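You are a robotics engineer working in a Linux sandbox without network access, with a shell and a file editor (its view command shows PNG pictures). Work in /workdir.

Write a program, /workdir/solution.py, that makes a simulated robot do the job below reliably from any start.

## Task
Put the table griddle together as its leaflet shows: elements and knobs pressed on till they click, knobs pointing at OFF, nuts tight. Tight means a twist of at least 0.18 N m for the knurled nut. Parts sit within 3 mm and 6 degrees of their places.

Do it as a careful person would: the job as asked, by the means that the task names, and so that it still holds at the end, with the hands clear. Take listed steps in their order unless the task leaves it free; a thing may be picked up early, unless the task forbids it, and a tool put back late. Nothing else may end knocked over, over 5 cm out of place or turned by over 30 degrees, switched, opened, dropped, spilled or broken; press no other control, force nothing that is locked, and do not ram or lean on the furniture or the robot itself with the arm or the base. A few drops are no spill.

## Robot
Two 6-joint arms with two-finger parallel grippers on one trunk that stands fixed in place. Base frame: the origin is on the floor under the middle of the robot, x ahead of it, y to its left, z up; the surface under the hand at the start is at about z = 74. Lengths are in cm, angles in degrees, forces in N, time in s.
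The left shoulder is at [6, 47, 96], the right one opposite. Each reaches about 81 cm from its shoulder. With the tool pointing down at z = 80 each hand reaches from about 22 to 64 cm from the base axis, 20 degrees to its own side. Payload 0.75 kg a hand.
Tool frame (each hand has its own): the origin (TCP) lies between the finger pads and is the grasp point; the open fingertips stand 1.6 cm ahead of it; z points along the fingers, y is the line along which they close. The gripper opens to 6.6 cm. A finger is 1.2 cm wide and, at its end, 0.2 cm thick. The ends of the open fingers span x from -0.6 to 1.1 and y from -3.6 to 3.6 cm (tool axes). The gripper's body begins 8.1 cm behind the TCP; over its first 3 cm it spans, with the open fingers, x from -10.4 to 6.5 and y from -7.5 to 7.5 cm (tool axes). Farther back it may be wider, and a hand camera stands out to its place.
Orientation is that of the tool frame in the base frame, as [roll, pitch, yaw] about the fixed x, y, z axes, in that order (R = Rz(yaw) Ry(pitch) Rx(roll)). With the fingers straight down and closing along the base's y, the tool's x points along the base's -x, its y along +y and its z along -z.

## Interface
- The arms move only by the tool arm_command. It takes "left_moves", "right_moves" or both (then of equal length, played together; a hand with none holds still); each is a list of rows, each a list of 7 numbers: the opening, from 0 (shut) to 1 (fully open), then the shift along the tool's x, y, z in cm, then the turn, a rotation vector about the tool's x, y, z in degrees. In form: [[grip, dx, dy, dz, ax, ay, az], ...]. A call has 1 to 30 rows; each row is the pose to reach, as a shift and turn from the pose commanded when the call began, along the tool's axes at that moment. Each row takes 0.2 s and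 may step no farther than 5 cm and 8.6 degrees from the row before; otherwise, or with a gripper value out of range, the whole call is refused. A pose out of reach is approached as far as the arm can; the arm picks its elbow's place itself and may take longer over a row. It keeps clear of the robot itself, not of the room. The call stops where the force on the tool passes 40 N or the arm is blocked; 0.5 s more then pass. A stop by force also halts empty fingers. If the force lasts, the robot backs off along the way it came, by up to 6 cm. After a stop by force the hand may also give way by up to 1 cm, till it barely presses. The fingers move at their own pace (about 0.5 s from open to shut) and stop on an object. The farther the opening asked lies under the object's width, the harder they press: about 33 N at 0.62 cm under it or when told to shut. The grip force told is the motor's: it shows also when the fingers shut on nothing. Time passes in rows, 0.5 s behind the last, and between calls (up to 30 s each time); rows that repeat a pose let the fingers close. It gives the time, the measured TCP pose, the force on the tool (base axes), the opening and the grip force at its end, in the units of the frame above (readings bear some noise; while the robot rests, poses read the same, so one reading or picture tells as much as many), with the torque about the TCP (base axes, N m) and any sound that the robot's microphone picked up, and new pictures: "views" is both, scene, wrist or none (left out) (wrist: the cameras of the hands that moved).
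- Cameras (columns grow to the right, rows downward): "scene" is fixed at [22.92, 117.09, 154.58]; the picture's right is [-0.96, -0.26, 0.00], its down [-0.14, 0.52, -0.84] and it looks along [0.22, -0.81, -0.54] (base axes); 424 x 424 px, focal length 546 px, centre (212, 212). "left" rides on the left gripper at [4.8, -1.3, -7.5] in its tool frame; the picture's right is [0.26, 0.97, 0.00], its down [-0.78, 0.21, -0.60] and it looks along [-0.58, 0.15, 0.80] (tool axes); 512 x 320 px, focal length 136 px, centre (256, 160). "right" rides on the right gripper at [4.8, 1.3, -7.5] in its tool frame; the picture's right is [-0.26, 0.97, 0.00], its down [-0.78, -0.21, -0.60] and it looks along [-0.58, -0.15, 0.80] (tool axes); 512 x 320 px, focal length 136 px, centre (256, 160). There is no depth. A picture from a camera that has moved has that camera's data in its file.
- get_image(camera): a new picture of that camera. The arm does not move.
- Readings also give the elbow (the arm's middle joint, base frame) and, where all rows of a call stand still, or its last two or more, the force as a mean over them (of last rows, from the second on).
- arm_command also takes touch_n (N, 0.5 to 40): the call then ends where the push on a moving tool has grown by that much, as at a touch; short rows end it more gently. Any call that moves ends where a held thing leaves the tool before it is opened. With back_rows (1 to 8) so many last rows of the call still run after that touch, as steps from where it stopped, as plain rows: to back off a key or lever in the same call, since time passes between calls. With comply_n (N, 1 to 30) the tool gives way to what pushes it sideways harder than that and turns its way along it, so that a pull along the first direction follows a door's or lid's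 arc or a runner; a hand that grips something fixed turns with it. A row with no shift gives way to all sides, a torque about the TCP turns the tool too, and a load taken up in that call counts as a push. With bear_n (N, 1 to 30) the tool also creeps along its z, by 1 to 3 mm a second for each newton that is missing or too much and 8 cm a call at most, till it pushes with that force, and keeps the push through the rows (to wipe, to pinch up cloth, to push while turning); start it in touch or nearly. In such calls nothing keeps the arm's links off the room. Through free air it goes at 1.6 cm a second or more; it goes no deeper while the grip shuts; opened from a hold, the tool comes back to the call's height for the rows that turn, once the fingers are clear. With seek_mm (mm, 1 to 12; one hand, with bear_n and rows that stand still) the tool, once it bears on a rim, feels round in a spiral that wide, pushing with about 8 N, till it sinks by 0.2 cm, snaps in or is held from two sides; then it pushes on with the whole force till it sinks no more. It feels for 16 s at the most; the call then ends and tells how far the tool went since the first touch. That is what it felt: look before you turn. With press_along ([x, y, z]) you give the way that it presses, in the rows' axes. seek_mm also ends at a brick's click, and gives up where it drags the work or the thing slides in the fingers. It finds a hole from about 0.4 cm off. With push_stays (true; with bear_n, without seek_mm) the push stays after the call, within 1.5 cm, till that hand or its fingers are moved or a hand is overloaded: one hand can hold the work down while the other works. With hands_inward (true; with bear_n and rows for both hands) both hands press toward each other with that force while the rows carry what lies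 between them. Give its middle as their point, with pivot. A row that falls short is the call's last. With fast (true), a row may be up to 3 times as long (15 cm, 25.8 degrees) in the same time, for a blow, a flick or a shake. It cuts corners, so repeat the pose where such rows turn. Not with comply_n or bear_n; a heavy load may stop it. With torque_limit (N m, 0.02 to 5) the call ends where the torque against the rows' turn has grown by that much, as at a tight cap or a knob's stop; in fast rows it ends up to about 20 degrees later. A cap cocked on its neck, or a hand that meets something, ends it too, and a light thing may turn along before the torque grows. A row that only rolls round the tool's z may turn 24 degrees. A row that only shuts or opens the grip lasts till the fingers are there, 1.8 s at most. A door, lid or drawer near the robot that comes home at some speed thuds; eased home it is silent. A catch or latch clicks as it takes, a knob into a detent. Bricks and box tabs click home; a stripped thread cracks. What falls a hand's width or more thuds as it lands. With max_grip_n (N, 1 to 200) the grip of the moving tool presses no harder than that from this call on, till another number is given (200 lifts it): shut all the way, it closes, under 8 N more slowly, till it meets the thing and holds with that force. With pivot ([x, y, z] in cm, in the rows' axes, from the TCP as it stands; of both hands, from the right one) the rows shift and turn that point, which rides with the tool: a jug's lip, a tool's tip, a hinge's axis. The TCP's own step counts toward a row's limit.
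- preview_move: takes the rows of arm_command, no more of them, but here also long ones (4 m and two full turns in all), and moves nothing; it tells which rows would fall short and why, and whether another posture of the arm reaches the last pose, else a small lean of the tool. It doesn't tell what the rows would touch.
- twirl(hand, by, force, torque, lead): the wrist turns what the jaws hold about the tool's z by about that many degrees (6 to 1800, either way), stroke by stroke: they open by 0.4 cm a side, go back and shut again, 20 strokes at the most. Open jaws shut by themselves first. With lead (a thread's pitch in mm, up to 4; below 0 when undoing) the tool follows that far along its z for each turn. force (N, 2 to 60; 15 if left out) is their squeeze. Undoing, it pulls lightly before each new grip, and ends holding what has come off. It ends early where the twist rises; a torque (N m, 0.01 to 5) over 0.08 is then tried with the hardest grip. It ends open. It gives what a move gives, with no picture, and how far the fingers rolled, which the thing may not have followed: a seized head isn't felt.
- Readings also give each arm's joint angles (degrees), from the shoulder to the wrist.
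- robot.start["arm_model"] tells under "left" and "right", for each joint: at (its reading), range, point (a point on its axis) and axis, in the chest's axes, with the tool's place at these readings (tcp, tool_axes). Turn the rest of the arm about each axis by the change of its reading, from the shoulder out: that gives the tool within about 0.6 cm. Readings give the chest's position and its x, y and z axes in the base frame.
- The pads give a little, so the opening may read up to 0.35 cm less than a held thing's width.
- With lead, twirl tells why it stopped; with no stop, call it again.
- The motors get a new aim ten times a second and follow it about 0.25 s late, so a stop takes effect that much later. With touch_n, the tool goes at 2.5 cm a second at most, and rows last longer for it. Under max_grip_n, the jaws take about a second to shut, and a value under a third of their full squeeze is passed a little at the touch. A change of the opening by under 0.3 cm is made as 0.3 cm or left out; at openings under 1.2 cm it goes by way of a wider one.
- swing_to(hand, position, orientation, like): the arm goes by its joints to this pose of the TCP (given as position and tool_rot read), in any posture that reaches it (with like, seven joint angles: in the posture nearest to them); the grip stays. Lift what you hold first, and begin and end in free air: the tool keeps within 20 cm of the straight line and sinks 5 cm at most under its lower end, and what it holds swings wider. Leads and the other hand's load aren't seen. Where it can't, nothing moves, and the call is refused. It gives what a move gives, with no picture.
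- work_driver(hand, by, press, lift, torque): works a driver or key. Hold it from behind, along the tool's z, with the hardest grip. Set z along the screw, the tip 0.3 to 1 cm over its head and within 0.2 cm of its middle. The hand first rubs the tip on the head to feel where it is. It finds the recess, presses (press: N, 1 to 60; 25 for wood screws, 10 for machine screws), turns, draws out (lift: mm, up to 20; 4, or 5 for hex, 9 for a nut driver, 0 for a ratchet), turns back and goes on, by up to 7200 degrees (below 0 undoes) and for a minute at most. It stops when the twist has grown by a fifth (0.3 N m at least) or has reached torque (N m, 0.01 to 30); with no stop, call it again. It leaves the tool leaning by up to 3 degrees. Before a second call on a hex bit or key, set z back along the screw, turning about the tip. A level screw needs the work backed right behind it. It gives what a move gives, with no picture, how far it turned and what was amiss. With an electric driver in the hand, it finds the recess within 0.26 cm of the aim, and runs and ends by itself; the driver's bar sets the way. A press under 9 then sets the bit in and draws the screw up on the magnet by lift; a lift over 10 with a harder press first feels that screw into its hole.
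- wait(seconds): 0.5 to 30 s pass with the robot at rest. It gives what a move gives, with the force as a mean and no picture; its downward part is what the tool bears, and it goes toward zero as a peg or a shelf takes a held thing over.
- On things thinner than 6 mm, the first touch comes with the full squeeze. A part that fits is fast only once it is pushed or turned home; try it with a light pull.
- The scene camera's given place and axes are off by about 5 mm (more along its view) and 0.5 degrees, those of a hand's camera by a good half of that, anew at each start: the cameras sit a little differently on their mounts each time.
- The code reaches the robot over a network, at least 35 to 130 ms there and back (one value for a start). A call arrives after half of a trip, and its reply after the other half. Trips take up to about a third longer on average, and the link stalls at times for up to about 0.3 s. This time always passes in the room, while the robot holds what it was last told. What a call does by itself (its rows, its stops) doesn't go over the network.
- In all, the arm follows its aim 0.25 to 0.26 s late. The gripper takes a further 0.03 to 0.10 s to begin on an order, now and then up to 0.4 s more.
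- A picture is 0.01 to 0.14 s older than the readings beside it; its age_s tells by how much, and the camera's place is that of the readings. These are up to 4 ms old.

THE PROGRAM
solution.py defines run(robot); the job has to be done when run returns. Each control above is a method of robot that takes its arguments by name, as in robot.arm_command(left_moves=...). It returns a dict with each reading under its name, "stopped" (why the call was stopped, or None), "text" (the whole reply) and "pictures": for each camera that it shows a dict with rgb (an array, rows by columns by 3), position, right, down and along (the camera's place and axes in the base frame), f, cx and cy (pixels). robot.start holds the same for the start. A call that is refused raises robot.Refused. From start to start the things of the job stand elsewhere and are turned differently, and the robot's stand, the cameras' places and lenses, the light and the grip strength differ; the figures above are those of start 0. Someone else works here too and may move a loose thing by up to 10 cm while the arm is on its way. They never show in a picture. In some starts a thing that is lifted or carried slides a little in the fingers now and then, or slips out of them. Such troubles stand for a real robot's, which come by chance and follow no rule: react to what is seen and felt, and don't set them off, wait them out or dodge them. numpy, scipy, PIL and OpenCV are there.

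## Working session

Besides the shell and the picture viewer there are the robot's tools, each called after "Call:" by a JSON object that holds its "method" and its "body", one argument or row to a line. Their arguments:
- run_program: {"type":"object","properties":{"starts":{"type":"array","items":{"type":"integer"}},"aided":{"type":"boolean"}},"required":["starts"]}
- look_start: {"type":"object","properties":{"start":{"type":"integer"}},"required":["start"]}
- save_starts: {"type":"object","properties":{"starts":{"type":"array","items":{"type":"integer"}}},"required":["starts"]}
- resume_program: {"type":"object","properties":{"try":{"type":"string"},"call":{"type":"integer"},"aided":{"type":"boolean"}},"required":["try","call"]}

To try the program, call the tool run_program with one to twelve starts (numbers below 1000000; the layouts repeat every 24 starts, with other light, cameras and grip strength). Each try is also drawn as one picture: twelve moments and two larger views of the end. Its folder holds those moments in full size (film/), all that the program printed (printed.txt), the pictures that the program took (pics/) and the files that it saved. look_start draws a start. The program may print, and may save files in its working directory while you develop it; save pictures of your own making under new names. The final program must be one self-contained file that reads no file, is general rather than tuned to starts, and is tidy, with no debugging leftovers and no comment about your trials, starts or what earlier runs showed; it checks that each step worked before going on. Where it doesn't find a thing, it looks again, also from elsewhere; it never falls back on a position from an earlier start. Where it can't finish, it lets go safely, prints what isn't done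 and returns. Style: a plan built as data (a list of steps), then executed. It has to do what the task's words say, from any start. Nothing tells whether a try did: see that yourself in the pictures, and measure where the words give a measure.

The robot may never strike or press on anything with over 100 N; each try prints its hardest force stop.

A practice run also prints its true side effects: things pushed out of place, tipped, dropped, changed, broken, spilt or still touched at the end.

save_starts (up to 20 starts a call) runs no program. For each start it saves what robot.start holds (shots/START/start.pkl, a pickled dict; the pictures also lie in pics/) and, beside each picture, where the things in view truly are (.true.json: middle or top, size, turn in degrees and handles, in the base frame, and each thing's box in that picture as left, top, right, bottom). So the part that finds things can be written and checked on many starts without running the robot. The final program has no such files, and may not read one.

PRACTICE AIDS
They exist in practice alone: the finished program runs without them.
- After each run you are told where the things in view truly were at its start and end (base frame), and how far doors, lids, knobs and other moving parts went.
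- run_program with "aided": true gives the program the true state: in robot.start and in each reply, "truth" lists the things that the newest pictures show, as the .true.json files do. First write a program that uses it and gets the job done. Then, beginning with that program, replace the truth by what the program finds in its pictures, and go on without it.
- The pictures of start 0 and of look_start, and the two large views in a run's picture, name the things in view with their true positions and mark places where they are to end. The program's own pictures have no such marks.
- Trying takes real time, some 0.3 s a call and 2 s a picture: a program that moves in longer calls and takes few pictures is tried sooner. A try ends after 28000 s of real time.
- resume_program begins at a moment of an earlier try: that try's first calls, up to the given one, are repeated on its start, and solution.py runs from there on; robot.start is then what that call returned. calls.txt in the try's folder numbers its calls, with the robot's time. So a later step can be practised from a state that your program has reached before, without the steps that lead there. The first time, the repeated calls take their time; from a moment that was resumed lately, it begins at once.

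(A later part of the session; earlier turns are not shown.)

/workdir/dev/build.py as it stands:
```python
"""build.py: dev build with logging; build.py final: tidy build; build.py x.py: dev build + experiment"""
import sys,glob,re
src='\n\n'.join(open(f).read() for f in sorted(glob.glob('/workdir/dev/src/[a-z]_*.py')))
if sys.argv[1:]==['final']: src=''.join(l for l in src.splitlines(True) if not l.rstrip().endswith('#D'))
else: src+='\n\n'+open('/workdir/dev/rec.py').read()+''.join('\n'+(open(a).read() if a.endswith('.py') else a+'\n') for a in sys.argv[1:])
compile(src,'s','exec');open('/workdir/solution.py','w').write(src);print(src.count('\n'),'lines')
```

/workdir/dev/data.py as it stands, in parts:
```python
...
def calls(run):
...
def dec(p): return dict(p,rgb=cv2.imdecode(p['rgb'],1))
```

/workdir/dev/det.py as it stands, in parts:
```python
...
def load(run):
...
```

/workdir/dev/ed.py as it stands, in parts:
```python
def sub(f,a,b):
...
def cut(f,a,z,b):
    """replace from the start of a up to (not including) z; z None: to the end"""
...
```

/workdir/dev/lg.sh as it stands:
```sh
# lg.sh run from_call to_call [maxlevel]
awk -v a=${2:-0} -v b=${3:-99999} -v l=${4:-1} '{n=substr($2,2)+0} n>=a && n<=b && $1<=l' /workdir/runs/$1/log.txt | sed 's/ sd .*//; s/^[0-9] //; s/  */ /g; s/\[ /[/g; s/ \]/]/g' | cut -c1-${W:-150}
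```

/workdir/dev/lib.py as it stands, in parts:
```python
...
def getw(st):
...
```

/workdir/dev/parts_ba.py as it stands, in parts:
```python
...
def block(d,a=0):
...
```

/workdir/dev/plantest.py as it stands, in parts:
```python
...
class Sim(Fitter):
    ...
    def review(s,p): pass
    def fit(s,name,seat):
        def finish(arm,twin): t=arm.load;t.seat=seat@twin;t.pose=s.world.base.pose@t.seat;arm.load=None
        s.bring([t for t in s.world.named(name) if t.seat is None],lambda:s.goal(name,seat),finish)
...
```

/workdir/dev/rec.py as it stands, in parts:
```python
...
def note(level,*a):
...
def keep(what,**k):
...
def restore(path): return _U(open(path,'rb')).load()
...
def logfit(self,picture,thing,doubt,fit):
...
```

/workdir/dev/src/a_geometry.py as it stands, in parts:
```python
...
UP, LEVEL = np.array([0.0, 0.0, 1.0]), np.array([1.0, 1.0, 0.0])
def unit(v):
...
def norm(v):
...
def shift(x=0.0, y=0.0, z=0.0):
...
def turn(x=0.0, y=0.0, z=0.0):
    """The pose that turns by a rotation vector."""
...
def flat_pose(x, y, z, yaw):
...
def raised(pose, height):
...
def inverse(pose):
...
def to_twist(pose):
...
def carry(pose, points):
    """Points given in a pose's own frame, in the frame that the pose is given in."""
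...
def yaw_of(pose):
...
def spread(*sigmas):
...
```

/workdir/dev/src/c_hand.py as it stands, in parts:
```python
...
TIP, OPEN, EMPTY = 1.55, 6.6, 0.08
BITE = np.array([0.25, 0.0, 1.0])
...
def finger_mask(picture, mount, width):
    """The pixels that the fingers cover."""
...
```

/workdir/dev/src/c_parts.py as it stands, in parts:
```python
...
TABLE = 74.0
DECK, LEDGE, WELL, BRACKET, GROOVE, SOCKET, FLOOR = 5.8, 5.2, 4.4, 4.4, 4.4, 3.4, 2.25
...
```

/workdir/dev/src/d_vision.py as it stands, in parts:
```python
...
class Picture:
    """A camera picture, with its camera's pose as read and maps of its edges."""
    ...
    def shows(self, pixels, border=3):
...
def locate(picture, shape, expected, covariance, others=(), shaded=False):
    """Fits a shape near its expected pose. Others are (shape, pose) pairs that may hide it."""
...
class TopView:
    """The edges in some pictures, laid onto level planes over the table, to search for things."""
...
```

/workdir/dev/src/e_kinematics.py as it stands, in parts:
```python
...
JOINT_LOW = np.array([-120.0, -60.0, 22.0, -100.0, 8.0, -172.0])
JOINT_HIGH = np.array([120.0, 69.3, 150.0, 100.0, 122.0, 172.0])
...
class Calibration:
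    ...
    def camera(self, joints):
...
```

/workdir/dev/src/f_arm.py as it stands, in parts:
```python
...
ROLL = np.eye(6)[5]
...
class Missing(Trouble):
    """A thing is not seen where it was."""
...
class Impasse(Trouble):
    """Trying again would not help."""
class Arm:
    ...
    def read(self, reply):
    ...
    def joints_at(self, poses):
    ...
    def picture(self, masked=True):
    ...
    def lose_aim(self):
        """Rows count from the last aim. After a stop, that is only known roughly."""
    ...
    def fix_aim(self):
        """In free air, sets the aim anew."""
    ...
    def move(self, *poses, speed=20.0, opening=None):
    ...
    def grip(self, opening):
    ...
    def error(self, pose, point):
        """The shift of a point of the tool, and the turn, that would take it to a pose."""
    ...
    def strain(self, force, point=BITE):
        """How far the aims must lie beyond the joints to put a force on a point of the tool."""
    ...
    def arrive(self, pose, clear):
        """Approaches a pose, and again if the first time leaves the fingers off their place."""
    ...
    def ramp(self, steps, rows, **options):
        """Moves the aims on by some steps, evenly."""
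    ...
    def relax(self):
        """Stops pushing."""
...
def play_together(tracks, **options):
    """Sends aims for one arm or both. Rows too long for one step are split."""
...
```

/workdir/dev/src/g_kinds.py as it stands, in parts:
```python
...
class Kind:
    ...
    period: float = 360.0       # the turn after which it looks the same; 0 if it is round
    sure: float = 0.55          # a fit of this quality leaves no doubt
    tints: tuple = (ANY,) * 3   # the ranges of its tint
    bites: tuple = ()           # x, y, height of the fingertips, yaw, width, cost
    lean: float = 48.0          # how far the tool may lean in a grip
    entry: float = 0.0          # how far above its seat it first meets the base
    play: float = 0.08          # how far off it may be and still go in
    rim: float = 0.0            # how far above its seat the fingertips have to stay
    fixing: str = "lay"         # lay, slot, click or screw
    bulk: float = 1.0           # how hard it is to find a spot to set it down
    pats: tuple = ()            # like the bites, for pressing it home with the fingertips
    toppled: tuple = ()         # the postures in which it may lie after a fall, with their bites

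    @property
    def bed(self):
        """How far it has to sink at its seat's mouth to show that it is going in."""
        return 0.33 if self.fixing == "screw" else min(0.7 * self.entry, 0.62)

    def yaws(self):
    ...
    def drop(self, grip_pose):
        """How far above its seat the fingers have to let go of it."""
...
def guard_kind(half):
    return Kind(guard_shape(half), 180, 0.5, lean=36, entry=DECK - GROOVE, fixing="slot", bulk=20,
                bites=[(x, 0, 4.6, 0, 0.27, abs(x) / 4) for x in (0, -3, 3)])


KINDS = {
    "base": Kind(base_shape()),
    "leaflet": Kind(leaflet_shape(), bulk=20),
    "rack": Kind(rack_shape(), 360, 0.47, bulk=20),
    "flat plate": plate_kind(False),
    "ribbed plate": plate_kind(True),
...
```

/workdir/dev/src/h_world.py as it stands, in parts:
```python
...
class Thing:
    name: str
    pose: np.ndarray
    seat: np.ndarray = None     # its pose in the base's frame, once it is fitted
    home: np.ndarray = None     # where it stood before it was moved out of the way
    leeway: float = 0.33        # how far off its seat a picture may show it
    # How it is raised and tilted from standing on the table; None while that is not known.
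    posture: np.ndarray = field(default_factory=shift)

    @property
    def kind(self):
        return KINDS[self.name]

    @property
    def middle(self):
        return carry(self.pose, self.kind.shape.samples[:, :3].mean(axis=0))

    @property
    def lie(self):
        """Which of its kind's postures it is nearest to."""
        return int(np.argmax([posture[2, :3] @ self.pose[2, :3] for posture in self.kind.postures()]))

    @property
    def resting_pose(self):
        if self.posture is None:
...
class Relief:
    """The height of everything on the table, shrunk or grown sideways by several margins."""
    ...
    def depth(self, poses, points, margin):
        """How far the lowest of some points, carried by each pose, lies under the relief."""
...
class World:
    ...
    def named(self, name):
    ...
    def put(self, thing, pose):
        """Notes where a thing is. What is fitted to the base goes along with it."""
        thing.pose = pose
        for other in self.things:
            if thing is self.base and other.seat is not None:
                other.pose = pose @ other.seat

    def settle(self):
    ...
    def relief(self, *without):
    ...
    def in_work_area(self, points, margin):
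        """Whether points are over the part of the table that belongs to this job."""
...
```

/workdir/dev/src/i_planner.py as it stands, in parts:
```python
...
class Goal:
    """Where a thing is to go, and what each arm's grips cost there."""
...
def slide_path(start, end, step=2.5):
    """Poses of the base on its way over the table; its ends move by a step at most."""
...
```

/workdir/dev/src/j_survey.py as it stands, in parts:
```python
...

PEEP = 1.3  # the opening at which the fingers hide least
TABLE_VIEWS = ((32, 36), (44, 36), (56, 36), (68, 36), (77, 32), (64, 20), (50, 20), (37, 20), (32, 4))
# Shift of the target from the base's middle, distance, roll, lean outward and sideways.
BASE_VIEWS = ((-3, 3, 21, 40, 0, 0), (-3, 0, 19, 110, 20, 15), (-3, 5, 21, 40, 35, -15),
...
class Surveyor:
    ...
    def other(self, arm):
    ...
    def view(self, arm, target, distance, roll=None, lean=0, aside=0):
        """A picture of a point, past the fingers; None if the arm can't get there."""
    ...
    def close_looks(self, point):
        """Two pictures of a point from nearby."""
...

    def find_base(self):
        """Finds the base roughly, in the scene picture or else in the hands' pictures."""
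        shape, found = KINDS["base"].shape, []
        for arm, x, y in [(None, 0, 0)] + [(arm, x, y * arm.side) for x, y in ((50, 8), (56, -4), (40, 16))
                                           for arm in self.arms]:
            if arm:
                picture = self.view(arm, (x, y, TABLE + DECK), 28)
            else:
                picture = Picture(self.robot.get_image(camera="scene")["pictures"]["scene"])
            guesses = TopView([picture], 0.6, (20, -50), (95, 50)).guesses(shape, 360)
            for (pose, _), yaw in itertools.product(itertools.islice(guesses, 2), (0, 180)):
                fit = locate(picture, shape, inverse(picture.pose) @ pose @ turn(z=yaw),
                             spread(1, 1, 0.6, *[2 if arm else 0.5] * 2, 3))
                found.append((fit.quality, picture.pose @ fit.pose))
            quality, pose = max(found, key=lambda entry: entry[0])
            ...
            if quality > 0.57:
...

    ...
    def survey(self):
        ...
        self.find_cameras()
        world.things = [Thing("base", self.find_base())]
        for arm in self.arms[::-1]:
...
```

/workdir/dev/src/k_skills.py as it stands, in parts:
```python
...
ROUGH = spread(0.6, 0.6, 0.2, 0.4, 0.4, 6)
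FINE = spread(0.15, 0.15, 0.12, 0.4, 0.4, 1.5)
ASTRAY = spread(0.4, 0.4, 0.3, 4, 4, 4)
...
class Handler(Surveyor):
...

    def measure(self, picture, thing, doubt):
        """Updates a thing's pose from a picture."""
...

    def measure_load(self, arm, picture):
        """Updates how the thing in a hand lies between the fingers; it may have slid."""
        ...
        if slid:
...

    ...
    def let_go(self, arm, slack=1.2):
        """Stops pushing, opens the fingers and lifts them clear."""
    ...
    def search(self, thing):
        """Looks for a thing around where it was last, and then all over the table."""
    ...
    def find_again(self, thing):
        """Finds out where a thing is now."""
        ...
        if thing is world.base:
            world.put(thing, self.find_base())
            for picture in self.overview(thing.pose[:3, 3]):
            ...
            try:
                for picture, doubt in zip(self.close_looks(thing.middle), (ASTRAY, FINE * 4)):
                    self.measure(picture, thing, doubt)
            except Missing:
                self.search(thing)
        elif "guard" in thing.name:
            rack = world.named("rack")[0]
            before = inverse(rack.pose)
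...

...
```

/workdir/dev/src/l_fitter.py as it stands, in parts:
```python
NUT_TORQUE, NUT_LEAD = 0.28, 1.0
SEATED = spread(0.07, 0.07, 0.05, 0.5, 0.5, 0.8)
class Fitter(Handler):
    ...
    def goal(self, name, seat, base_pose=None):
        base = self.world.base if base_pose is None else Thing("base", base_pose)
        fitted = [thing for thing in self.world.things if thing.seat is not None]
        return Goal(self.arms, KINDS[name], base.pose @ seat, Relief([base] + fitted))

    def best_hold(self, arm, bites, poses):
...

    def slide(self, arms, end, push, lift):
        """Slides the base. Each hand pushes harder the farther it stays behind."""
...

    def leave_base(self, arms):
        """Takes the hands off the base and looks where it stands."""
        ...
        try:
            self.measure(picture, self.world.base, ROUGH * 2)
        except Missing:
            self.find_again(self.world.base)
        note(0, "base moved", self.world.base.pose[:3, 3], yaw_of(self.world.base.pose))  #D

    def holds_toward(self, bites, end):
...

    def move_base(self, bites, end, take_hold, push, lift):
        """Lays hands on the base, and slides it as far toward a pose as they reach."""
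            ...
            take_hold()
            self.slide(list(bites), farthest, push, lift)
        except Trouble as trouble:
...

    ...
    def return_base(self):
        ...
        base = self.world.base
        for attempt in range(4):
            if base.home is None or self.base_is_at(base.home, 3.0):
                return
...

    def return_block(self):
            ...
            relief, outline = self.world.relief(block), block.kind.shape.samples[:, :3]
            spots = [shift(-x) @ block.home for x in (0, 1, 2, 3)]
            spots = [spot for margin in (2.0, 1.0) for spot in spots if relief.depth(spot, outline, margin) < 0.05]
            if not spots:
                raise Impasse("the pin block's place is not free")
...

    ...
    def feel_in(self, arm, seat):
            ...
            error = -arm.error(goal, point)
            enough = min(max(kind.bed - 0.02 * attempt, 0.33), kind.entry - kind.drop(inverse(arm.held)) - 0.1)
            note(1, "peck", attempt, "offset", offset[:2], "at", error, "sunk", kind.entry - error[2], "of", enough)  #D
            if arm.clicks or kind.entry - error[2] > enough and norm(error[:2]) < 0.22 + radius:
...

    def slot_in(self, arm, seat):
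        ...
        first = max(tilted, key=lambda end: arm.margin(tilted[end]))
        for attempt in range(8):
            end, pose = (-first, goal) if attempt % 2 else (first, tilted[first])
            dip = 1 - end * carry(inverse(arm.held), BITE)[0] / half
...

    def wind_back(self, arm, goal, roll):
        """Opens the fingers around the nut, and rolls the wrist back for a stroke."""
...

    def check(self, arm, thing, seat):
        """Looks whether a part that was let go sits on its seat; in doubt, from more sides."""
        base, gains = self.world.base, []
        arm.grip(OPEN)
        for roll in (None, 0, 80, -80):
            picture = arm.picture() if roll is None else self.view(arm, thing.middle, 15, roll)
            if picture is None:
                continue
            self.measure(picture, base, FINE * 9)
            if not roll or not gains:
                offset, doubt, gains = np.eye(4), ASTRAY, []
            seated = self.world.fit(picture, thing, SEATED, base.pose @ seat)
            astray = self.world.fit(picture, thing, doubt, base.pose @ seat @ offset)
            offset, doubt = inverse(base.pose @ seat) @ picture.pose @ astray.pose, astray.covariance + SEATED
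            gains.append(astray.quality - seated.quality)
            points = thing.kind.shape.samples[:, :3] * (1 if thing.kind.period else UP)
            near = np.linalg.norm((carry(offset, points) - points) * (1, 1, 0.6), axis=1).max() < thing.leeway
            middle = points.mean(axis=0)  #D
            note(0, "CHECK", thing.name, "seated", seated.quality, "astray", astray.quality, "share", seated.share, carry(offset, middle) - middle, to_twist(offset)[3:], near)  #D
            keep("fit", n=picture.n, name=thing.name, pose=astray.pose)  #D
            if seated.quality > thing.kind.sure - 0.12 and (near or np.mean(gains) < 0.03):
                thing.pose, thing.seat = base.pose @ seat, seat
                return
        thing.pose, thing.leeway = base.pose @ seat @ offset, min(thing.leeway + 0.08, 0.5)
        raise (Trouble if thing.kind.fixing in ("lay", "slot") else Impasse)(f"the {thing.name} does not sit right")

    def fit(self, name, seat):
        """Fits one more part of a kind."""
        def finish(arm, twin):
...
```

```bash
cd /workdir/dev; W=170 sh lg.sh 030_start49 320 340 2; echo; W=170 sh lg.sh 030_start59 503 524 2; echo;  W=150 sh lg.sh 030_start48 212 256 2 | grep -v "peck 1[0-9]"
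```

```text
[322 556s] measure heating element q 0.83 share 0.91 surprise 0.66 [-0.24 0.13 -0.04 -0.13 0.1 -0.21]
[324 558s] measure heating element q 0.81 share 0.87 surprise 0.84 [-0.03 0.01 -0.03 -0.28 0.11 0.11]
[327 566s] gripped 3.5 of 3.6 [-0.05 -0.08 -0.01 0.21 0.01 0.03]
[328 569s] SAID arm_command stopped in row 6 (right hand): the held thing left the tool; the commanded pose is now the measured one []
[328 569s] TROUBLE the arm stopped (stopped in row 6 (right hand): the held thing left the tool; the commanded pose is now the measured one)
[337 586s] candidates heating element [(0.78, 34.6, -27.0), (0.39, 22.8, -30.6)]
[337 586s] candidates heating element [(0.27, 34.5, -17.1), (0.44, 36.0, -20.0), (0.42, 37.3, -20.3), (0.46, 35.7, -12.7), (0.27, 40.0, -16.8), (0.34, 42.0, -1.6), (0.19,
[337 586s] candidates heating element [(0.31, 34.0, -18.4), (0.38, 36.9, -21.3), (0.36, 45.7, -15.7), (0.32, 40.9, -20.1), (0.33, 47.5, -11.4), (0.28, 43.5, -14.7), (0.33
[337 586s] FOUND heating element [34.56 -26.98 73.96] 0.03
[337 586s] choose 0.22 [(1.2, 'right'), (1.1, 'right')]
[337 586s] pick heating element right [34.56 -26.98 74.] lean 6.0 skew 0 [33.63 26.73 116.83 4.06 39.31 -153.52]
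[339 594s] measure heating element q 0.82 share 0.86 surprise 0.42 [-0.15 0.05 -0.01 -0.06 0.11 0.04]

[504 937s] measure base q 0.81 share 0.13 surprise 0.52 [0.05 0.08 -0.11 -0.19 -0.4 -0.19]
[504 937s] CHECK lock pin seated 0.65 astray 0.76 share 0.74 [-0.04 0.11 -0.] [-0.12 -0.92 -1.33] True
[504 937s] == step 12 cpu 104.42
[504 937s] choose 0.1 [(0.1, 'left'), (0.1, 'left')]
[504 937s] pick side handle left [37.36 44.18 74.] lean 0.0 skew 0 [-5.14 20.49 128.44 -1.19 30.71 11.63]
[507 943s] measure side handle q 0.81 share 1.0 surprise 0.98 [-0.2 0.03 0.14 0.23 -0.06 -0.19]
[509 945s] measure side handle q 0.83 share 1.0 surprise 0.97 [-0.01 -0.02 0.11 0.07 -0.05 -0.03]
[511 950s] gripped 3.28 of 3.4 [-0.07 0.07 -0.05 -0.33 -0.08 -0.03]
[512 953s] SAID arm_command stopped in row 7 (left hand): the held thing left the tool; the commanded pose is now the measured one []
[512 953s] TROUBLE the arm stopped (stopped in row 7 (left hand): the held thing left the tool; the commanded pose is now the measured one)
[521 965s] candidates side handle [(0.79, 37.7, 45.1), (0.36, 57.3, 42.9)]
[521 965s] FOUND side handle [37.7 45.08 74.08] 0.04
[521 965s] choose 0.1 [(0.5, 'left'), (0.1, 'left')]
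[521 965s] pick side handle left [37.7 45.08 74.] lean 12.0 skew 0 [-5.65 26.07 118.32 3.27 46.89 10.48]
[523 969s] measure side handle q 0.81 share 1.0 surprise 0.93 [0.06 0.05 0.15 0.15 0.14 0.02]

[214 362s] measure base q 0.73 share 0.42 surprise 0.15 [-0.01 -0.01 0.04 -0.04 0.11 -0.09]
[214 362s] CHECK ceramic rest seated 0.84 astray 0.85 share 0.82 [0.01 -0.02 0.] [-1.08 0.78 -0.22] True
[214 362s] == step 3 cpu 66.38
[214 362s] choose 1.39 [(3.8, 'right')]
[214 362s] pick ceramic rest right [67.59 -21.76 74.] lean 30.0 skew 0 [24.55 60.5 52.71 -9.99 37.36 22.06]
[216 367s] measure ceramic rest q 0.81 share 1.0 surprise 1.49 [0.07 0.1 -0.18 -0.32 -0.31 0.59]
[218 370s] measure ceramic rest q 0.75 share 1.0 surprise 1.9 [0.05 0. -0.19 -0.08 -0.38 0.12]
[220 373s] gripped 1.28 of 1.4 [0.04 0.06 -0.07 0.08 0.15 -0.07]
[222 375s] measure ceramic rest q 0.69 share 0.53 surprise 1.11 [0.1 -0.02 0.01 0.18 -0.84 0.4]
[224 380s] measure ceramic rest q 0.65 share 0.54 surprise 1.14 [0.08 -0.01 0.05 0.36 -0.03 0.2]
[224 380s] measure base q 0.76 share 0.41 surprise 0.83 [-0. -0.07 -0.01 -0.09 0.21 0.08]
[226 383s] measure ceramic rest q 0.75 share 0.53 surprise 1.05 [0.06 -0.02 0.04 0.26 -0.6 0.31]
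[226 383s] measure base q 0.73 share 0.32 surprise 0.42 [-0.02 0.02 -0.03 -0.09 0.05 0.09]
[227 387s] peck 0 offset [0. 0.] at [0.05 0.02 0.28 0.27 0.09 0.19] sunk 0.32 of 0.35
[228 390s] peck 1 offset [-0.08 0.07] at [0.01 0.1 0.36 0.51 -0.29 -0.14] sunk 0.24 of 0.35
[229 394s] peck 2 offset [0.01 -0.15] at [0.12 -0.07 0.35 0.47 -0.4 0.11] sunk 0.25 of 0.35
[230 397s] peck 3 offset [0.11 0.15] at [0.05 0.1 0.34 0.32 -0.18 0.44] sunk 0.26 of 0.35
[231 400s] peck 4 offset [-0.21 -0.04] at [-0.03 0.09 0.44 0.66 -0.71 -0.37] sunk 0.16 of 0.34
[233 403s] measure ceramic rest q 0.71 share 0.54 surprise 1.06 [0.07 -0.02 0.04 0.15 -0.71 0.46]
[233 403s] measure base q 0.72 share 0.33 surprise 0.44 [0. -0.02 -0.02 -0.1 0.11 -0.06]
[234 407s] peck 5 offset [0.2 -0.13] at [0.2 -0.22 0.31 0.12 -0.35 0.12] sunk 0.29 of 0.33
[235 410s] peck 6 offset [-0.07 0.26] at [-0.02 0.22 0.33 0.69 -0.11 0.17] sunk 0.27 of 0.33
[236 413s] peck 7 offset [-0.13 -0.25] at [0.05 -0.04 0.47 0.7 -0.33 -0.51] sunk 0.13 of 0.33
[237 417s] peck 8 offset [0.29 0.1] at [0.11 -0.07 0.31 0.07 0.11 0.06] sunk 0.29 of 0.33
[238 420s] peck 9 offset [-0.3 0.12] at [-0.09 0.21 0.49 0.75 -0.6 -0.45] sunk 0.11 of 0.33
[240 423s] measure ceramic rest q 0.74 share 0.53 surprise 1.33 [0.07 -0.02 0.04 0.29 -0.61 0.74]
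[240 423s] measure base q 0.74 share 0.3 surprise 0.38 [0. -0. -0.03 -0.08 0.08 -0.05]
[247 442s] measure ceramic rest q 0.7 share 0.53 surprise 1.13 [0.04 -0.01 0.06 0.09 -0.56 0.63]
[247 442s] measure base q 0.73 share 0.33 surprise 0.32 [0.02 0.01 -0.02 -0.08 0.06 -0.04]
[252 459s] TROUBLE the ceramic rest did not go in
[254 462s] set down ceramic rest [67.7 -21.7 73.81] 10.12
[256 468s] measure ceramic rest q 0.75 share 0.54 surprise 1.11 [0.04 -0.01 0.06 -0.44 -0.03 0.66]
```

```bash
cd /workdir/dev; cat ed.py; cat lib.py | head -90; grep -n "def locate" -A62 src/d_vision.py
```

```text
def sub(f,a,b):
    f='/workdir/dev/src/'+f.removesuffix('.py')+'.py';s=open(f).read(); assert s.count(a)==1,(f,a,s.count(a)); open(f,'w').write(s.replace(a,b))
def cut(f,a,z,b):
    """replace from the start of a up to (not including) z; z None: to the end"""
    f='/workdir/dev/src/'+f.removesuffix('.py')+'.py';s=open(f).read(); assert s.count(a)==1,(f,a,s.count(a)); i=s.index(a);j=s.index(z,i+1) if z else len(s);open(f,'w').write(s[:i]+b+s[j:])
import os,glob
os.environ['OMP_NUM_THREADS']=os.environ['OPENBLAS_NUM_THREADS']='1'
for _f in sorted(glob.glob('/workdir/dev/src/[a-y]_*.py')): exec(compile(open(_f).read(),_f,'exec'))
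exec(open("/workdir/dev/rec.py").read())
from data import *
import time
np.set_printoptions(precision=2,suppress=True,linewidth=170)
def draw(pic,items,scale=3,crop=None,gamma=.8):
    im=cv2.resize((255*np.minimum(pic.rgb/255,1)**gamma).astype(np.uint8),None,fx=scale,fy=scale,interpolation=cv2.INTER_CUBIC)
    for it in items:
        o=Outline(pic,*it)
        for p,t in zip(o.pixels,o.tones):
            x,y=(p*scale-.5).astype(int); im[y:y+2,x:x+2]=(0,255,0) if t==0 else (255,0,0) if t<0 else (0,128,255)
    if crop is not None: x0,y0,x1,y1=[int(max(0,c)*scale) for c in crop]; im=im[y0:y1,x0:x1]
    return im
class Replay:
    """moves return the readings that went with the next recorded picture"""
    def __init__(s,run):
        L=calls(run);fix=lambda r:dict(r,pictures={c:dec(p) for c,p in r.get('pictures',{}).items()})
        s.start=fix(L[0][2]);s.seq=[];last=s.start;s._n=0;s.fix=fix
        for n,k,r in L[1:]:
            if n=='get_image': s.seq.append((last,r))
            elif 'clock' in r: last=r
    def get_image(s,camera): r=s.seq.pop(0)[1];s._n=r.get('n',0);return s.fix(r)
    def arm_command(s,**k): return s.seq[0][0]
    swing_to=arm_command
def topmap(world,extra=(),sc=5):
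    im=np.full((75*sc,120*sc,3),40,np.uint8);P=lambda p:np.c_[(60-p[:,1])*sc,(90-p[:,0])*sc].astype(np.int32)
    cv2.polylines(im,[P(carry(world.corner,[(60,0,0),(0,0,0),(0,-120,0)]))],0,(255,255,255))
    for s in SHOULDERS.values():
        for r in (58,68): cv2.circle(im,tuple(P(s[None])[0].tolist()),r*sc,(70,70,120))
    for t,c in [(t,(200,200,0)) for t in world.things]+[(t,(0,160,255)) for t in extra]:
        for h in t.kind.shape.hulls(): cv2.polylines(im,[cv2.convexHull(P(carry(t.pose,h)))],1,c)
    return im
view=None
def getw(st):
    w=restore(f'/workdir/dev/w/{st}.pkl');return w[0] if isinstance(w,tuple) else w
224:def locate(picture, shape, expected, covariance, others=(), shaded=False):
225-    """Fits a shape near its expected pose. Others are (shape, pose) pairs that may hide it."""
226-    outline = Outline(picture, shape, expected, others, shaded)
227-    if len(outline.points) < 8:
228-        return Fit(expected, covariance)
229-    fits = []
230-    for twist in search(outline, covariance, np.random.default_rng(0)):
231-        pose = expected @ from_twist(twist)
232-        fits.append(refine(Outline(picture, shape, pose, others, shaded), pose, expected, covariance))
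233-    return max(fits, key=lambda fit: fit.quality - 0.003 * fit.surprise ** 2)
234-
235-
236-def tint(picture, shape, pose):
237-    """How much brighter, redder and less blue a thing is than what lies around it."""
238-    if shape.cylinders:
239-        x, y, radius, z0, z1 = shape.cylinders[0]
240-        low, high = np.array([x - radius, y - radius, z0]), np.array([x + radius, y + radius, z1])
241-    else:
242-        low, high = shape.boxes[0]
243-    parts = np.array(list(itertools.product((0.3, 0.43, 0.57, 0.7), (0.3, 0.5, 0.7), (0.9,))))
244-    inner = picture.project(carry(pose, low + parts * (high - low)))
245-    outer = cv2.convexHull(picture.project(carry(pose, shape.samples[:, :3])).astype(np.float32))[:, 0]
246-    outer = outer + 5 * unit(outer - inner.mean(axis=0))
247-    colours = [np.median(sample(picture.rgb, pixels[None, picture.shows(pixels)])[0], axis=0)
248-               if picture.shows(pixels).any() else np.zeros(3) for pixels in (inner, outer)]
249-    red, green, blue = np.log((colours[0] + 8) / (colours[1] + 8))
250-    return np.array([green, red - green, green - blue])
251-
252-
253-class TopView:
254-    """The edges in some pictures, laid onto level planes over the table, to search for things."""
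255-
256-    def __init__(self, pictures, cell=0.4, low=(14, -66), high=(100, 66)):
257-        self.pictures, self.cell, self.low = pictures, cell, np.array(low, float)
258-        axes = [np.arange(a, b, cell) for a, b in zip(low, high)]
259-        self.grid = np.stack(np.meshgrid(*axes, [TABLE], indexing="ij"), axis=-1)[:, :, 0]
260-        self.layers = {}
261-
262-    @staticmethod
263-    def sharpness(picture, points):
264-        """A weight that grows with the pixels that a level patch takes up."""
265-        ahead = carry(inverse(picture.pose), points)
266-        density = picture.focal ** 2 * (picture.pose[2, 3] - points[..., 2]) / ahead[..., 2] ** 3
267-        pixels = picture.project(ahead)
268-        return np.clip(density, 0, 60) ** 2 * (picture.shows(pixels) & (ahead[..., 2] > 1))
269-
270-    def layer(self, height):
271-        """Edge strength by the way along the edge, first bright side left, then either side."""
272-        if height not in self.layers:
273-            size = self.grid.shape[:2]
274-            stack = np.zeros((DIRECTIONS * 3 // 2, *size), np.float32)
275-            total = sum(self.sharpness(p, self.grid[::2, ::2] + height * UP) for p in self.pictures)
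276-            total = cv2.resize(total.astype(np.float32), size[::-1]) + 1
277-            for picture in self.pictures:
278-                rows, cols, strength, angle = picture.thin_edges()
279-                pixels = np.c_[cols, rows] + 0.5
280-                rays = picture.rays([pixels, pixels + np.c_[-np.sin(angle), np.cos(angle)]])
281-                rays = rays @ picture.pose[:3, :3].T
282-                drop = TABLE + height - picture.pose[2, 3]
283-                points, ends = picture.pose[:3, 3] + rays * drop / np.minimum(rays[..., 2:], -0.01)
284-                cells = np.round((points[:, :2] - self.low) / self.cell).astype(int)
285-                keep = ((cells >= 0) & (cells < size)).all(axis=1)
286-                along = (ends - points)[keep]
```

```bash
cd /workdir/dev; cat > e1.py <<'E'
from ed import *
# base re-finding with the fitted parts hiding it
sub('j_survey','''                fit = locate(picture, shape, inverse(picture.pose) @ pose @ turn(z=yaw),
                             spread(1, 1, 0.6, *[2 if arm else 0.5] * 2, 3))
''','''                guess = inverse(picture.pose) @ pose @ turn(z=yaw)
                fit = locate(picture, shape, guess, spread(1, 1, 0.6, *[2 if arm else 0.5] * 2, 3),
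                             [(part.kind.shape, guess @ part.seat) for part in self.world.fitted])
''')
sub('h_world','''    @property
    def base(self):
        return self.things[0]
''','''    @property
    def base(self):
        return self.things[0]

    @property
    def fitted(self):
        return [thing for thing in self.things if thing.seat is not None]
''')
sub('h_world','''        for other in self.things:
            if thing is self.base and other.seat is not None:
                other.pose = pose @ other.seat
''','''        for part in self.fitted if thing is self.base else ():
            part.pose = pose @ part.seat
''')
sub('l_fitter','''        fitted = [thing for thing in self.world.things if thing.seat is not None]
        return Goal(self.arms, KINDS[name], base.pose @ seat, Relief([base] + fitted))
''','''        return Goal(self.arms, KINDS[name], base.pose @ seat, Relief([base] + self.world.fitted))
''')
sub('l_fitter','''            enough = min(max(kind.bed - 0.02 * attempt, 0.33), kind.entry - kind.drop(inverse(arm.held)) - 0.1)
''','''            enough = min(max(kind.bed - 0.02 * attempt, 0.33 - 0.006 * attempt),
                         kind.entry - kind.drop(inverse(arm.held)) - 0.1)
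''')
cut('l_fitter','    def wind_back(','    def check(','''    def wind_back(self, arm, hold, roll):
        """Opens the fingers around the nut, and rolls the wrist back for a stroke."""
        base = self.world.base
        arm.grip(4.0)
        if norm(arm.error(base.pose @ hold, UP)[:3] * (1, 1, 1.4)) > 0.43 or not arm.aim_known:
            self.let_go(arm, 0)
            arm.fix_aim()
            arm.move(raised(base.pose @ hold, 2.5))
            self.measure(arm.picture(), base, ROUGH * 0.5)
            arm.arrive(base.pose @ hold, 1.5)
            arm.relax()
        arm.ramp(ROLL * (roll - arm.aim[5]), 14)

    def spin(self, arm, hold):
        """Runs the nut down by one long stroke in a light grip; returns whether it ran freely."""
        self.wind_back(arm, hold, -155)
        arm.grip(2.2)
        with suppress(Trouble):
            arm.ramp(ROLL * 310, 20, torque_limit=NUT_TORQUE / 2)
        note(1, "spin", -arm.error(self.world.base.pose @ hold, UP)[:3], arm.width, arm.joints[5], (arm.aim - arm.joints)[5])  #D
        return arm.aim_known

    def tighten(self, arm, hold):
        """Turns the nut in a hard grip; returns whether it took the full twist and hardly moved."""
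        self.wind_back(arm, hold, -60)
        reply = self.robot.twirl(hand=arm.hand, by=90, force=60, torque=NUT_TORQUE, lead=NUT_LEAD)
        arm.read(reply)
        arm.lose_aim()
        arm.opening = arm.width
        note(1, "twirl", -arm.error(self.world.base.pose @ hold, UP)[:3], arm.width, reply["fingers rolled"], reply["stopped"])  #D
        return "torque" in (reply["stopped"] or "") and reply["fingers rolled"] < 45

    def screw(self, arm, goal):
        """Spins the nut down and tightens it, with the fingertips well above the base's wall."""
        hold = inverse(self.world.base.pose) @ raised(goal, 0.18)
        arm.relax()
        arm.load.pose, arm.load = arm.pose @ arm.held, None
        for stroke in range(16):
            with suppress(Trouble):
                if (not self.spin(arm, hold) and stroke > 3 or stroke > 7) and self.tighten(arm, hold):
                    return
        raise Impasse("the nut does not get tight")

''')
E
python e1.py; cat > t9.py <<'E'
from lib import *
for run,k,ns in (('030_start48',18,(881,884,887,890,893,896,899)),('030_start59',18,(894,897,900,903,906,909,912))):
    F=restore(f'/workdir/runs/{run}/state_{k}.pkl')[0];w=F.world
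    L=calls(run);last=None
    shape=KINDS['base'].shape
    for n,kw,r in L:
        if n!='get_image':
            if isinstance(r,dict) and 'left_position' in r: last=r
            continue
        if r['n'] not in ns: continue
        c,p=list(r['pictures'].items())[0];picture=Picture(dec(p))
        if c!='scene':
            arm=F.arms[c=='right'];arm.read(last);picture.hand=c;picture.pose=arm.known.camera(arm.joints);picture.covered=finger_mask(picture,arm.known.mount,arm.width)
        out=[]
        guesses = TopView([picture], 0.6, (20, -50), (95, 50)).guesses(shape, 360)
        for (pose, _), yaw in itertools.product(itertools.islice(guesses, 2), (0, 180)):
            guess = inverse(picture.pose) @ pose @ turn(z=yaw)
            fit = locate(picture, shape, guess, spread(1, 1, 0.6, *[2 if c!='scene' else 0.5] * 2, 3),[(part.kind.shape, guess @ part.seat) for part in w.fitted])
            P=picture.pose@fit.pose
            out.append(f'{fit.quality:.2f}/{fit.share:.2f} ({P[0,3]:.1f},{P[1,3]:.1f},{yaw_of(P):.0f})')
        print(r['n'],c,*out)
E
timeout 200 python t9.py
```

```text
881 scene 0.26/0.35 (43.9,-46.8,1) 0.27/0.35 (45.1,-47.3,-179) 0.49/0.43 (39.0,-8.9,-89) 0.23/0.55 (37.1,-8.8,89)
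884 left 0.27/0.27 (57.2,-34.6,-94) 0.27/0.26 (57.4,-33.1,90) 0.19/0.23 (57.5,-30.2,-92) 0.24/0.38 (49.4,-31.7,89)
887 right 0.25/0.44 (51.0,-27.9,91) 0.20/0.53 (52.4,-29.5,-93) 0.22/0.37 (52.6,-30.7,103) 0.20/0.49 (52.2,-30.3,-75)
890 left 0.34/0.19 (52.3,-32.8,89) 0.32/0.17 (51.9,-33.3,-90) 0.29/0.28 (51.6,-33.9,-87) 0.31/0.27 (50.4,-34.0,98)
893 right 0.48/0.26 (76.0,2.3,84) 0.45/0.26 (77.9,1.6,-95) 0.20/0.25 (57.5,-12.8,91) 0.17/0.37 (55.7,-12.8,-89)
896 left 0.69/0.26 (39.3,-8.7,-90) 0.41/0.20 (38.6,-8.8,90) 0.40/0.18 (38.7,-15.0,-90) 0.32/0.18 (38.5,-16.6,91)
899 right 0.72/0.19 (38.4,-9.0,-90) 0.41/0.18 (38.5,-10.0,90) 0.42/0.25 (45.0,-8.0,90) 0.37/0.32 (44.8,-7.9,-90)
894 scene 0.60/0.46 (37.7,-9.9,-90) 0.35/0.59 (38.0,-11.0,89) 0.37/0.68 (37.7,-15.8,-89) 0.33/0.49 (36.4,-14.6,91)
897 left 0.31/0.22 (46.3,-9.5,90) 0.35/0.14 (45.6,-8.8,-89) 0.37/0.44 (51.5,-33.0,95) 0.36/0.48 (51.6,-32.6,-84)
900 right 0.25/0.45 (54.6,-35.6,5) 0.26/0.31 (54.3,-36.4,-176) 0.26/0.37 (55.3,-35.2,1) 0.25/0.37 (55.1,-34.7,180)
903 left 0.16/0.48 (57.4,12.4,72) 0.18/0.60 (58.2,12.9,-105) 0.36/0.15 (53.9,-25.3,84) 0.26/0.21 (54.1,-25.5,-96)
906 right 0.21/0.65 (57.8,-9.8,95) 0.23/0.46 (59.0,-9.0,-83) 0.44/0.31 (77.8,-2.8,93) 0.42/0.25 (76.8,-2.3,-88)
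909 left 0.64/0.24 (39.0,-9.2,-90) 0.47/0.34 (40.0,-9.1,90) 0.38/0.43 (44.8,-9.0,90) 0.44/0.36 (44.7,-8.8,-90)
912 right 0.65/0.20 (38.1,-9.2,-90) 0.42/0.21 (38.2,-9.8,90) 0.25/0.60 (39.9,-20.1,-84) 0.32/0.23 (39.0,-21.6,90)
```

```bash
cd /workdir/dev; cat > e1.py <<'E'
from ed import *
sub('j_survey','''    def find_base(self):
        """Finds the base roughly, in the scene picture or else in the hands' pictures."""
        shape, found = KINDS["base"].shape, []
        for arm, x, y in [(None, 0, 0)] + [(arm, x, y * arm.side) for x, y in ((50, 8), (56, -4), (40, 16))
                                           for arm in self.arms]:
            if arm:
                picture = self.view(arm, (x, y, TABLE + DECK), 28)
''','''    def find_base(self, point):
        """Finds the base roughly, in the scene picture or else in the hands' pictures around a point."""
        shape, found = KINDS["base"].shape, []
        for arm, x, y in [(None, 0, 0)] + [(arm, x, y * arm.side) for x, y in ((0, 8), (6, -4), (-10, 16))
                                           for arm in self.arms]:
            if arm:
                picture = self.view(arm, point + (x, y, DECK), 28)
''')
sub('j_survey','''Thing("base", self.find_base())''','''Thing("base", self.find_base(AHEAD))''')
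sub('j_survey','''PEEP = 1.3  # the opening at which the fingers hide least
''','''PEEP = 1.3  # the opening at which the fingers hide least
AHEAD = np.array([50.0, 0.0, TABLE])
''')
sub('k_skills','''self.find_base())''','''self.find_base(thing.pose[:3, 3]))''')
sub('h_world','''    leeway: float = 0.33        # how far off its seat a picture may show it
''','''    refits: int = 0             # how often it was seen off its seat
''')
sub('g_kinds','''    fixing: str = "lay"         # lay, slot, click or screw
''','''    fixing: str = "lay"         # lay, slot, click or screw
    leeway: float = 0.33        # how far off its seat a picture may show it
''')
sub('g_kinds','''fixing="slot", bulk=20,''','''fixing="slot", leeway=1.2, bulk=20,''')
cut('l_fitter','    def check(','    def fit(','''    def check(self, arm, thing, seat):
        """Looks whether a part that was let go sits on its seat; in doubt, from more sides."""
        base, kind, gains = self.world.base, thing.kind, []
        points = kind.shape.samples[:, :3] * (1 if kind.period else UP)
        arm.grip(OPEN)
        for roll in (None, 0, 80, -80):
            picture = arm.picture() if roll is None else self.view(arm, thing.middle, 15, roll)
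            if picture is None or not self.shows(picture, base, FINE * 9):
                continue
            if not roll or not gains:
                offset, doubt, gains = np.eye(4), ASTRAY, []
            seated = self.world.fit(picture, thing, SEATED, base.pose @ seat)
            astray = self.world.fit(picture, thing, doubt, base.pose @ seat @ offset)
            offset, doubt = inverse(base.pose @ seat) @ picture.pose @ astray.pose, astray.covariance + SEATED
            thing.pose = base.pose @ seat @ offset
            gains.append(astray.quality - seated.quality)
            gap = np.linalg.norm((carry(offset, points) - points) * (1, 1, 0.6), axis=1).max()
            near = gap < kind.leeway + 0.08 * min(thing.refits, 2)
            middle = points.mean(axis=0)  #D
            note(0, "CHECK", thing.name, "seated", seated.quality, "astray", astray.quality, "share", seated.share, carry(offset, middle) - middle, to_twist(offset)[3:], near)  #D
            keep("fit", n=picture.n, name=thing.name, pose=astray.pose)  #D
            if seated.quality > kind.sure - 0.12 and (near or np.mean(gains) < 0.03):
                thing.pose, thing.seat = base.pose @ seat, seat
                return
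        thing.refits += 1
        raise (Trouble if kind.fixing in ("lay", "slot") else Impasse)(f"the {thing.name} does not sit right")

''')
cut('k_skills','    def measure(','    def measure_load(','''    def shows(self, picture, thing, doubt):
        """Whether a picture shows a thing near its pose; if so, the pose is updated from it."""
        fit = self.world.fit(picture, thing, doubt, thing.resting_pose)
        _pose, thing.pose = thing.pose, thing.resting_pose; logfit(self, picture, thing, doubt, fit); thing.pose = _pose  #D
        seen = fit.quality > thing.kind.sure - 0.08
        if seen:
            self.world.put(thing, picture.pose @ fit.pose)
        return seen

    def measure(self, picture, thing, doubt):
        if not self.shows(picture, thing, doubt):
            raise Missing(thing)

''')
sub('l_fitter','''        try:
            self.measure(picture, self.world.base, ROUGH * 2)
        except Missing:
            self.find_again(self.world.base)
''','''        if not self.shows(picture, self.world.base, ROUGH * 2):
            self.find_again(self.world.base)
''')
sub('k_skills','''            try:
                for picture, doubt in zip(self.close_looks(thing.middle), (ASTRAY, FINE * 4)):
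                    self.measure(picture, thing, doubt)
            except Missing:
                self.search(thing)
''','''            looks = zip(self.close_looks(thing.middle), (ASTRAY, FINE * 4))
            if not all(self.shows(picture, thing, doubt) for picture, doubt in looks):
                self.search(thing)
''')
E
python e1.py; grep -n "leeway\|find_base" src/*.py plantest.py rec.py | cut -c1-120; python build.py; W=200 sh lg.sh 030_start49 930 1045 0
```

```text
src/g_kinds.py:39:    leeway: float = 0.33        # how far off its seat a picture may show it
src/g_kinds.py:84:    return Kind(guard_shape(half), 180, 0.5, lean=36, entry=DECK - GROOVE, fixing="slot", leeway=1.2, 
src/j_survey.py:113:    def find_base(self, point):
src/j_survey.py:191:        world.things = [Thing("base", self.find_base(AHEAD))]
src/k_skills.py:159:            world.put(thing, self.find_base(thing.pose[:3, 3]))
src/l_fitter.py:384:            near = gap < kind.leeway + 0.08 * min(thing.refits, 2)
2679 lines
[935 1887s] CHECK knob seated 0.64 astray 0.64 share 0.82 [-0.03 -0.07 -0.07] [0.31 -0.1 -0.12] True
[935 1887s] == step 23 cpu 129.83
[949 1915s] TROUBLE the arm stopped (stopped in row 3 (right hand): the arm was blocked (hand on something outside); the commanded pose is now the measured one)
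[954 1925s] base moved [38.71 -2.94 73.95] 113.88
[966 1950s] TROUBLE the arm stopped (stopped in row 4 (left hand): the arm was blocked (hand on something outside); the commanded pose is now the measured one)
[972 1963s] base moved [40.59 -2.23 73.87] 114.45
[983 1986s] TROUBLE the arm stopped (stopped in row 4 (right hand): the arm was blocked (hand on something outside); the commanded pose is now the measured one)
[988 1995s] base moved [41.34 -1.38 73.78] 109.74
[1015 2046s] base moved [52.83 1.06 73.9] 93.31
[1015 2046s] == step 24 cpu 133.56
[1015 2046s] pick pin block left [60.05 27.89 74.] lean 12.0 skew 0 [-18.8 50.75 67.94 -2.67 48.09 16.36]
[1025 2063s] set down pin block [29.92 -6.73 74.] -0.21
[1042 2085s] == all done, cpu 134.88
```

```bash
cd /workdir/dev; grep -n "base moved" ../runs/030_start49/log.txt | head -3; W=200 sh lg.sh 030_start49 936 1015 2 | grep -v measure
```

```text
198:0 [275 468s] base moved [37.93 -4.35 73.92] 120.24
818:0 [954 1925s] base moved [38.71 -2.94 73.95] 113.88
833:0 [972 1963s] base moved [40.59 -2.23 73.87] 114.45
[942 1906s] slide 7 [-0.13 -0.93 -0.8 9.28 7.61 -14.2 -13.9 -3.4]
[943 1907s] slide 6 [0.13 -0.85 -1.15 9.04 5.94 -18.1 -19. 1.1]
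[944 1909s] slide 5 [0.44 -1.02 -1.27 9.27 4.41 -17.9 -15.3 3.]
[945 1910s] slide 5 [0.4 -1.03 -1.28 10.07 2.57 -16.3 -9.8 2.3]
[946 1911s] slide 5 [0.4 -0.98 -1.3 10.8 0.73 -19.2 -12.8 1.4]
[947 1913s] slide 5 [0.35 -0.97 -1.32 11.52 -1.04 -18.2 -3.1 3.]
[948 1914s] slide 5 [0.32 -0.95 -1.34 12.16 -2.78 -15.3 4.1 5.9]
[954 1925s] base moved [38.71 -2.94 73.95] 113.88
[954 1925s] hold left 0.19 [14.4 10.15 4.41] 6.0
[954 1925s] hold right 0.04 [-14.4 10.15 4.35] 0.0
[963 1946s] slide 16 [0.71 0.36 -0.11 8.13 3.87 -15.4 0.4 5.4] [0.04 0.06 -0.09 7.16 5.45 -21.6 -17. 9.6]
[964 1948s] slide 15 [1.09 0.64 -0.35 9.4 4.52 -16.5 -1.7 2.5] [-0.49 -0.19 -0.43 7.24 5.56 -20.4 -16.6 8.7]
[965 1949s] slide 15 [0.86 0.5 -0.42 11.35 5.67 -20.3 3.3 2.5] [-0.61 -0.33 -0.44 6.35 5.23 -16.3 -12.9 7.6]
[972 1963s] base moved [40.59 -2.23 73.87] 114.45
[972 1963s] hold right inf [14.4 10.15 4.64] 42.0
[972 1963s] hold right inf [14.4 10.15 4.64] 42.0
[972 1963s] hold right inf [14.4 10.15 4.64] 42.0
[972 1963s] hold right inf [14.4 10.15 4.64] 42.0
[972 1963s] hold right inf [14.4 10.15 4.64] 42.0
[972 1963s] hold right inf [14.4 10.15 4.64] 42.0
[972 1963s] hold right inf [14.4 10.15 4.64] 42.0
[972 1963s] hold right inf [14.4 10.15 4.64] 42.0
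[972 1963s] hold right 3.76 [14.4 10.15 4.41] 6.0
[978 1978s] slide 3 [-0.17 -0.91 -0.92 9.84 6.86 -15.6 -15.7 -4.3]
[979 1980s] slide 2 [0.18 -0.9 -1.21 9.54 5.22 -17.6 -19.2 -1.9]
[980 1981s] slide 1 [0.54 -0.9 -1.38 9.87 3.6 -20. -19.7 0.3]
[981 1983s] slide 1 [0.5 -0.91 -1.37 10.83 1.98 -17.9 -8.3 -0.1]
[982 1984s] slide 1 [0.5 -0.87 -1.36 11.72 0.34 -21.6 -13.5 -2.6]
[988 1995s] base moved [41.34 -1.38 73.78] 109.74
[988 1995s] hold left 0.05 [14.4 10.15 4.35] 0.0
[988 1995s] hold right 0.03 [-14.4 10.15 4.35] 0.0
[997 2016s] slide 12 [0.59 0.27 -0.15 8.3 3.47 -12. -1.3 3.4] [0.23 0.14 -0.08 7.53 4.93 -20.9 -16.5 6.4]
[998 2018s] slide 11 [0.83 0.59 -0.49 9.36 3.96 -16.7 2.4 4.8] [-0.21 -0.18 -0.4 7.94 5.18 -18. -15.3 8.]
[999 2019s] slide 11 [0.8 0.57 -0.51 10.85 5.02 -18.8 0.9 4.6] [-0.24 -0.2 -0.4 7.56 4.85 -18.5 -14.8 6.5]
[1000 2021s] slide 10 [-0.07 -0.02 -0.53 12.29 6.05 -14.8 -0.4 -0.1] [-0.53 -0.79 -0.72 7.13 4.49 -10.6 -4.9 5.2]
[1001 2022s] slide 9 [0.85 0.35 -0.5 12.15 6.01 -24.2 4.6 7.] [-0.07 -0.49 -0.72 6.17 3.08 -19. -12.1 12.2]
[1002 2024s] slide 8 [0.4 0.12 -0.51 13.69 6.64 -23.7 1.8 6.3] [-0.04 -0.65 -0.71 6.04 2.19 -16.3 -10.2 8.3]
[1003 2025s] slide 7 [-0.2 -0.06 -0.53 14.41 6.85 -23. 5. 4.8] [-0.05 -0.76 -0.78 5.97 1.02 -16.4 -7.1 9.7]
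[1004 2026s] slide 6 [-0.15 0.02 -0.52 14.04 6.75 -22.2 3.4 2.3] [0.13 -0.66 -0.84 5.89 -0.35 -16.7 -6.7 9.9]
[1005 2028s] slide 5 [-0.08 0.11 -0.53 13.78 6.78 -21.9 2.8 3.4] [0.24 -0.54 -0.86 6.13 -1.54 -18.7 -6.9 10.2]
[1006 2029s] slide 4 [-0.02 0.16 -0.66 13.64 6.97 -23.8 2.9 6.9] [0.36 -0.45 -0.9 6.56 -2.51 -22.1 -8. 12.1]
[1007 2031s] slide 3 [-0.19 0.2 -0.79 13.61 7.26 -22.7 0.5 6.4] [0.18 -0.39 -0.94 7.2 -3.33 -19.8 -6.3 10.1]
[1008 2032s] slide 2 [-0.59 0.15 -0.86 13.27 7.62 -18.4 -1.2 3.7] [0.03 -0.36 -0.94 7.53 -4.03 -19.5 -5.1 9.7]
[1009 2034s] slide 1 [-0.09 0.39 -0.93 12.22 7.89 -22.2 -1.3 7.] [0.14 -0.07 -0.91 7.59 -4.68 -23.2 -7.5 10.7]
[1015 2046s] base moved [52.83 1.06 73.9] 93.31
[1015 2046s] == step 24 cpu 133.56
[1015 2046s] choose 0.03 [(0.6, 'left')]
[1015 2046s] pick pin block left [60.05 27.89 74.] lean 12.0 skew 0 [-18.8 50.75 67.94 -2.67 48.09 16.36]
```

```bash
cd /workdir/dev; grep -n "def unit" -A4 src/a_geometry.py; cat > e1.py <<'E'
from ed import *
cut('l_fitter','    def slide(','    def leave_base(','''    def slide(self, arms, end, push, brace):
        """Slides the base. Each hand pushes harder the farther it stays behind.

        Brace is the force with which the hands also press upward and toward each other.
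        """
        base = self.world.base
        start = flat_pose(*base.pose[:3, 3], yaw_of(base.pose))
        holds = [inverse(start) @ arm.pose for arm in arms]
        points = np.array([arm.pose[:3, 3] for arm in arms])
        ways = unit((carry(end @ inverse(start), points) - points) * LEVEL)
        forces = push * ways + brace * (points.mean(axis=0) - points) * LEVEL / 14
        path, behind, sags = [start] + slide_path(start, end, 1.4), 0.0, np.zeros(len(arms))
        for _ in range(len(path) + 12):
            if behind < 1.0 and len(path) > 1:
                path.pop(0)
            tracks = {}
            for arm, hold, force, sag in zip(arms, holds, forces, sags):
                aim = (arm.joints_at(path[0] @ hold) - arm.lags.mean(axis=0)
                       + arm.strain(force + brace * (1 + 0.6 * sag) * UP))
                tracks[arm] = np.linspace(arm.aim, np.clip(aim, JOINT_LOW, JOINT_HIGH), 5)[1:]
            play_together(tracks)
            errors = np.array([arm.error(path[0] @ hold, BITE)[:3] for arm, hold in zip(arms, holds)])
            lags, sags = (errors * ways).sum(axis=1, keepdims=True), errors[:, 2]
            behind = lags.max()
            note(2, "slide", len(path), *[np.r_[e, f[:2], arm.force] for arm, e, f in zip(arms, errors, forces)])  #D
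            self.world.put(base, shift(*-errors.mean(axis=0) * LEVEL) @ path[0])
            if len(path) == 1 and behind < 0.6:
                break
            aside = (errors * LEVEL - lags * ways).mean(axis=0) * (len(arms) - 1)
            forces = forces + 1.8 * (lags * ways + aside)
            forces *= np.minimum(1, 22 / np.linalg.norm(forces, axis=1, keepdims=True))

''')
sub('l_fitter','''take_hold, push, lift):''','''take_hold, push, brace):''')
sub('l_fitter','''farthest, push, lift)''','''farthest, push, brace)''')
sub('l_fitter','''        for attempt in range(4):
            if base.home''','''        for attempt in range(8):
            if base.home''')
cut('l_fitter','''            spots = [shift(-x) @ block.home''','''            if not spots:''','''            steps = sorted(itertools.product(range(-3, 4), repeat=2), key=norm)
            spots = [shift(*step) @ block.home for step in steps if norm(step) < 3.3]
            spots = [spot for margin in (2.0, 1.0) for spot in spots if relief.depth(spot, outline, margin) < 0.05
                     and self.world.in_work_area(spot[:3, 3], 1.0)]
''')
E
python e1.py; python build.py; grep -n "def norm" -A3 src/a_geometry.py; cat > t9.py <<'E'
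from lib import *
for f in sorted(glob.glob('w/*.pkl')):
    F=getw(f[2:-4]);w=F.world;b=w.named('pin block')[0]
    print(f[2:-4],carry(inverse(w.corner),b.pose[:3,3])[0].round(1),end='; ')
E
timeout 100 python t9.py
```

```text
22:def unit(v):
23-    v = np.asarray(v, float)
24-    return v / (np.linalg.norm(v, axis=-1, keepdims=True) + 1e-12)
25-
26-
2687 lines
27:def norm(v):
28-    return float(np.linalg.norm(v))
29-
30-
1 7.8; 10 7.5; 11 7.3; 12 7.7; 13 7.2; 14 7.2; 15 7.2; 16 7.3; 17 7.6; 2 7.9; 24 7.3; 3 7.7; 4 7.2; 42 7.7; 43 7.9; 44 7.3; 45 8.0; 46 7.0; 47 8.2; 48 7.2; 49 8.5; 5 7.2; 50 7.8; 51 8.4; 6 7.6; 7 7.2; 8 7.7; 9 7.5; 
```

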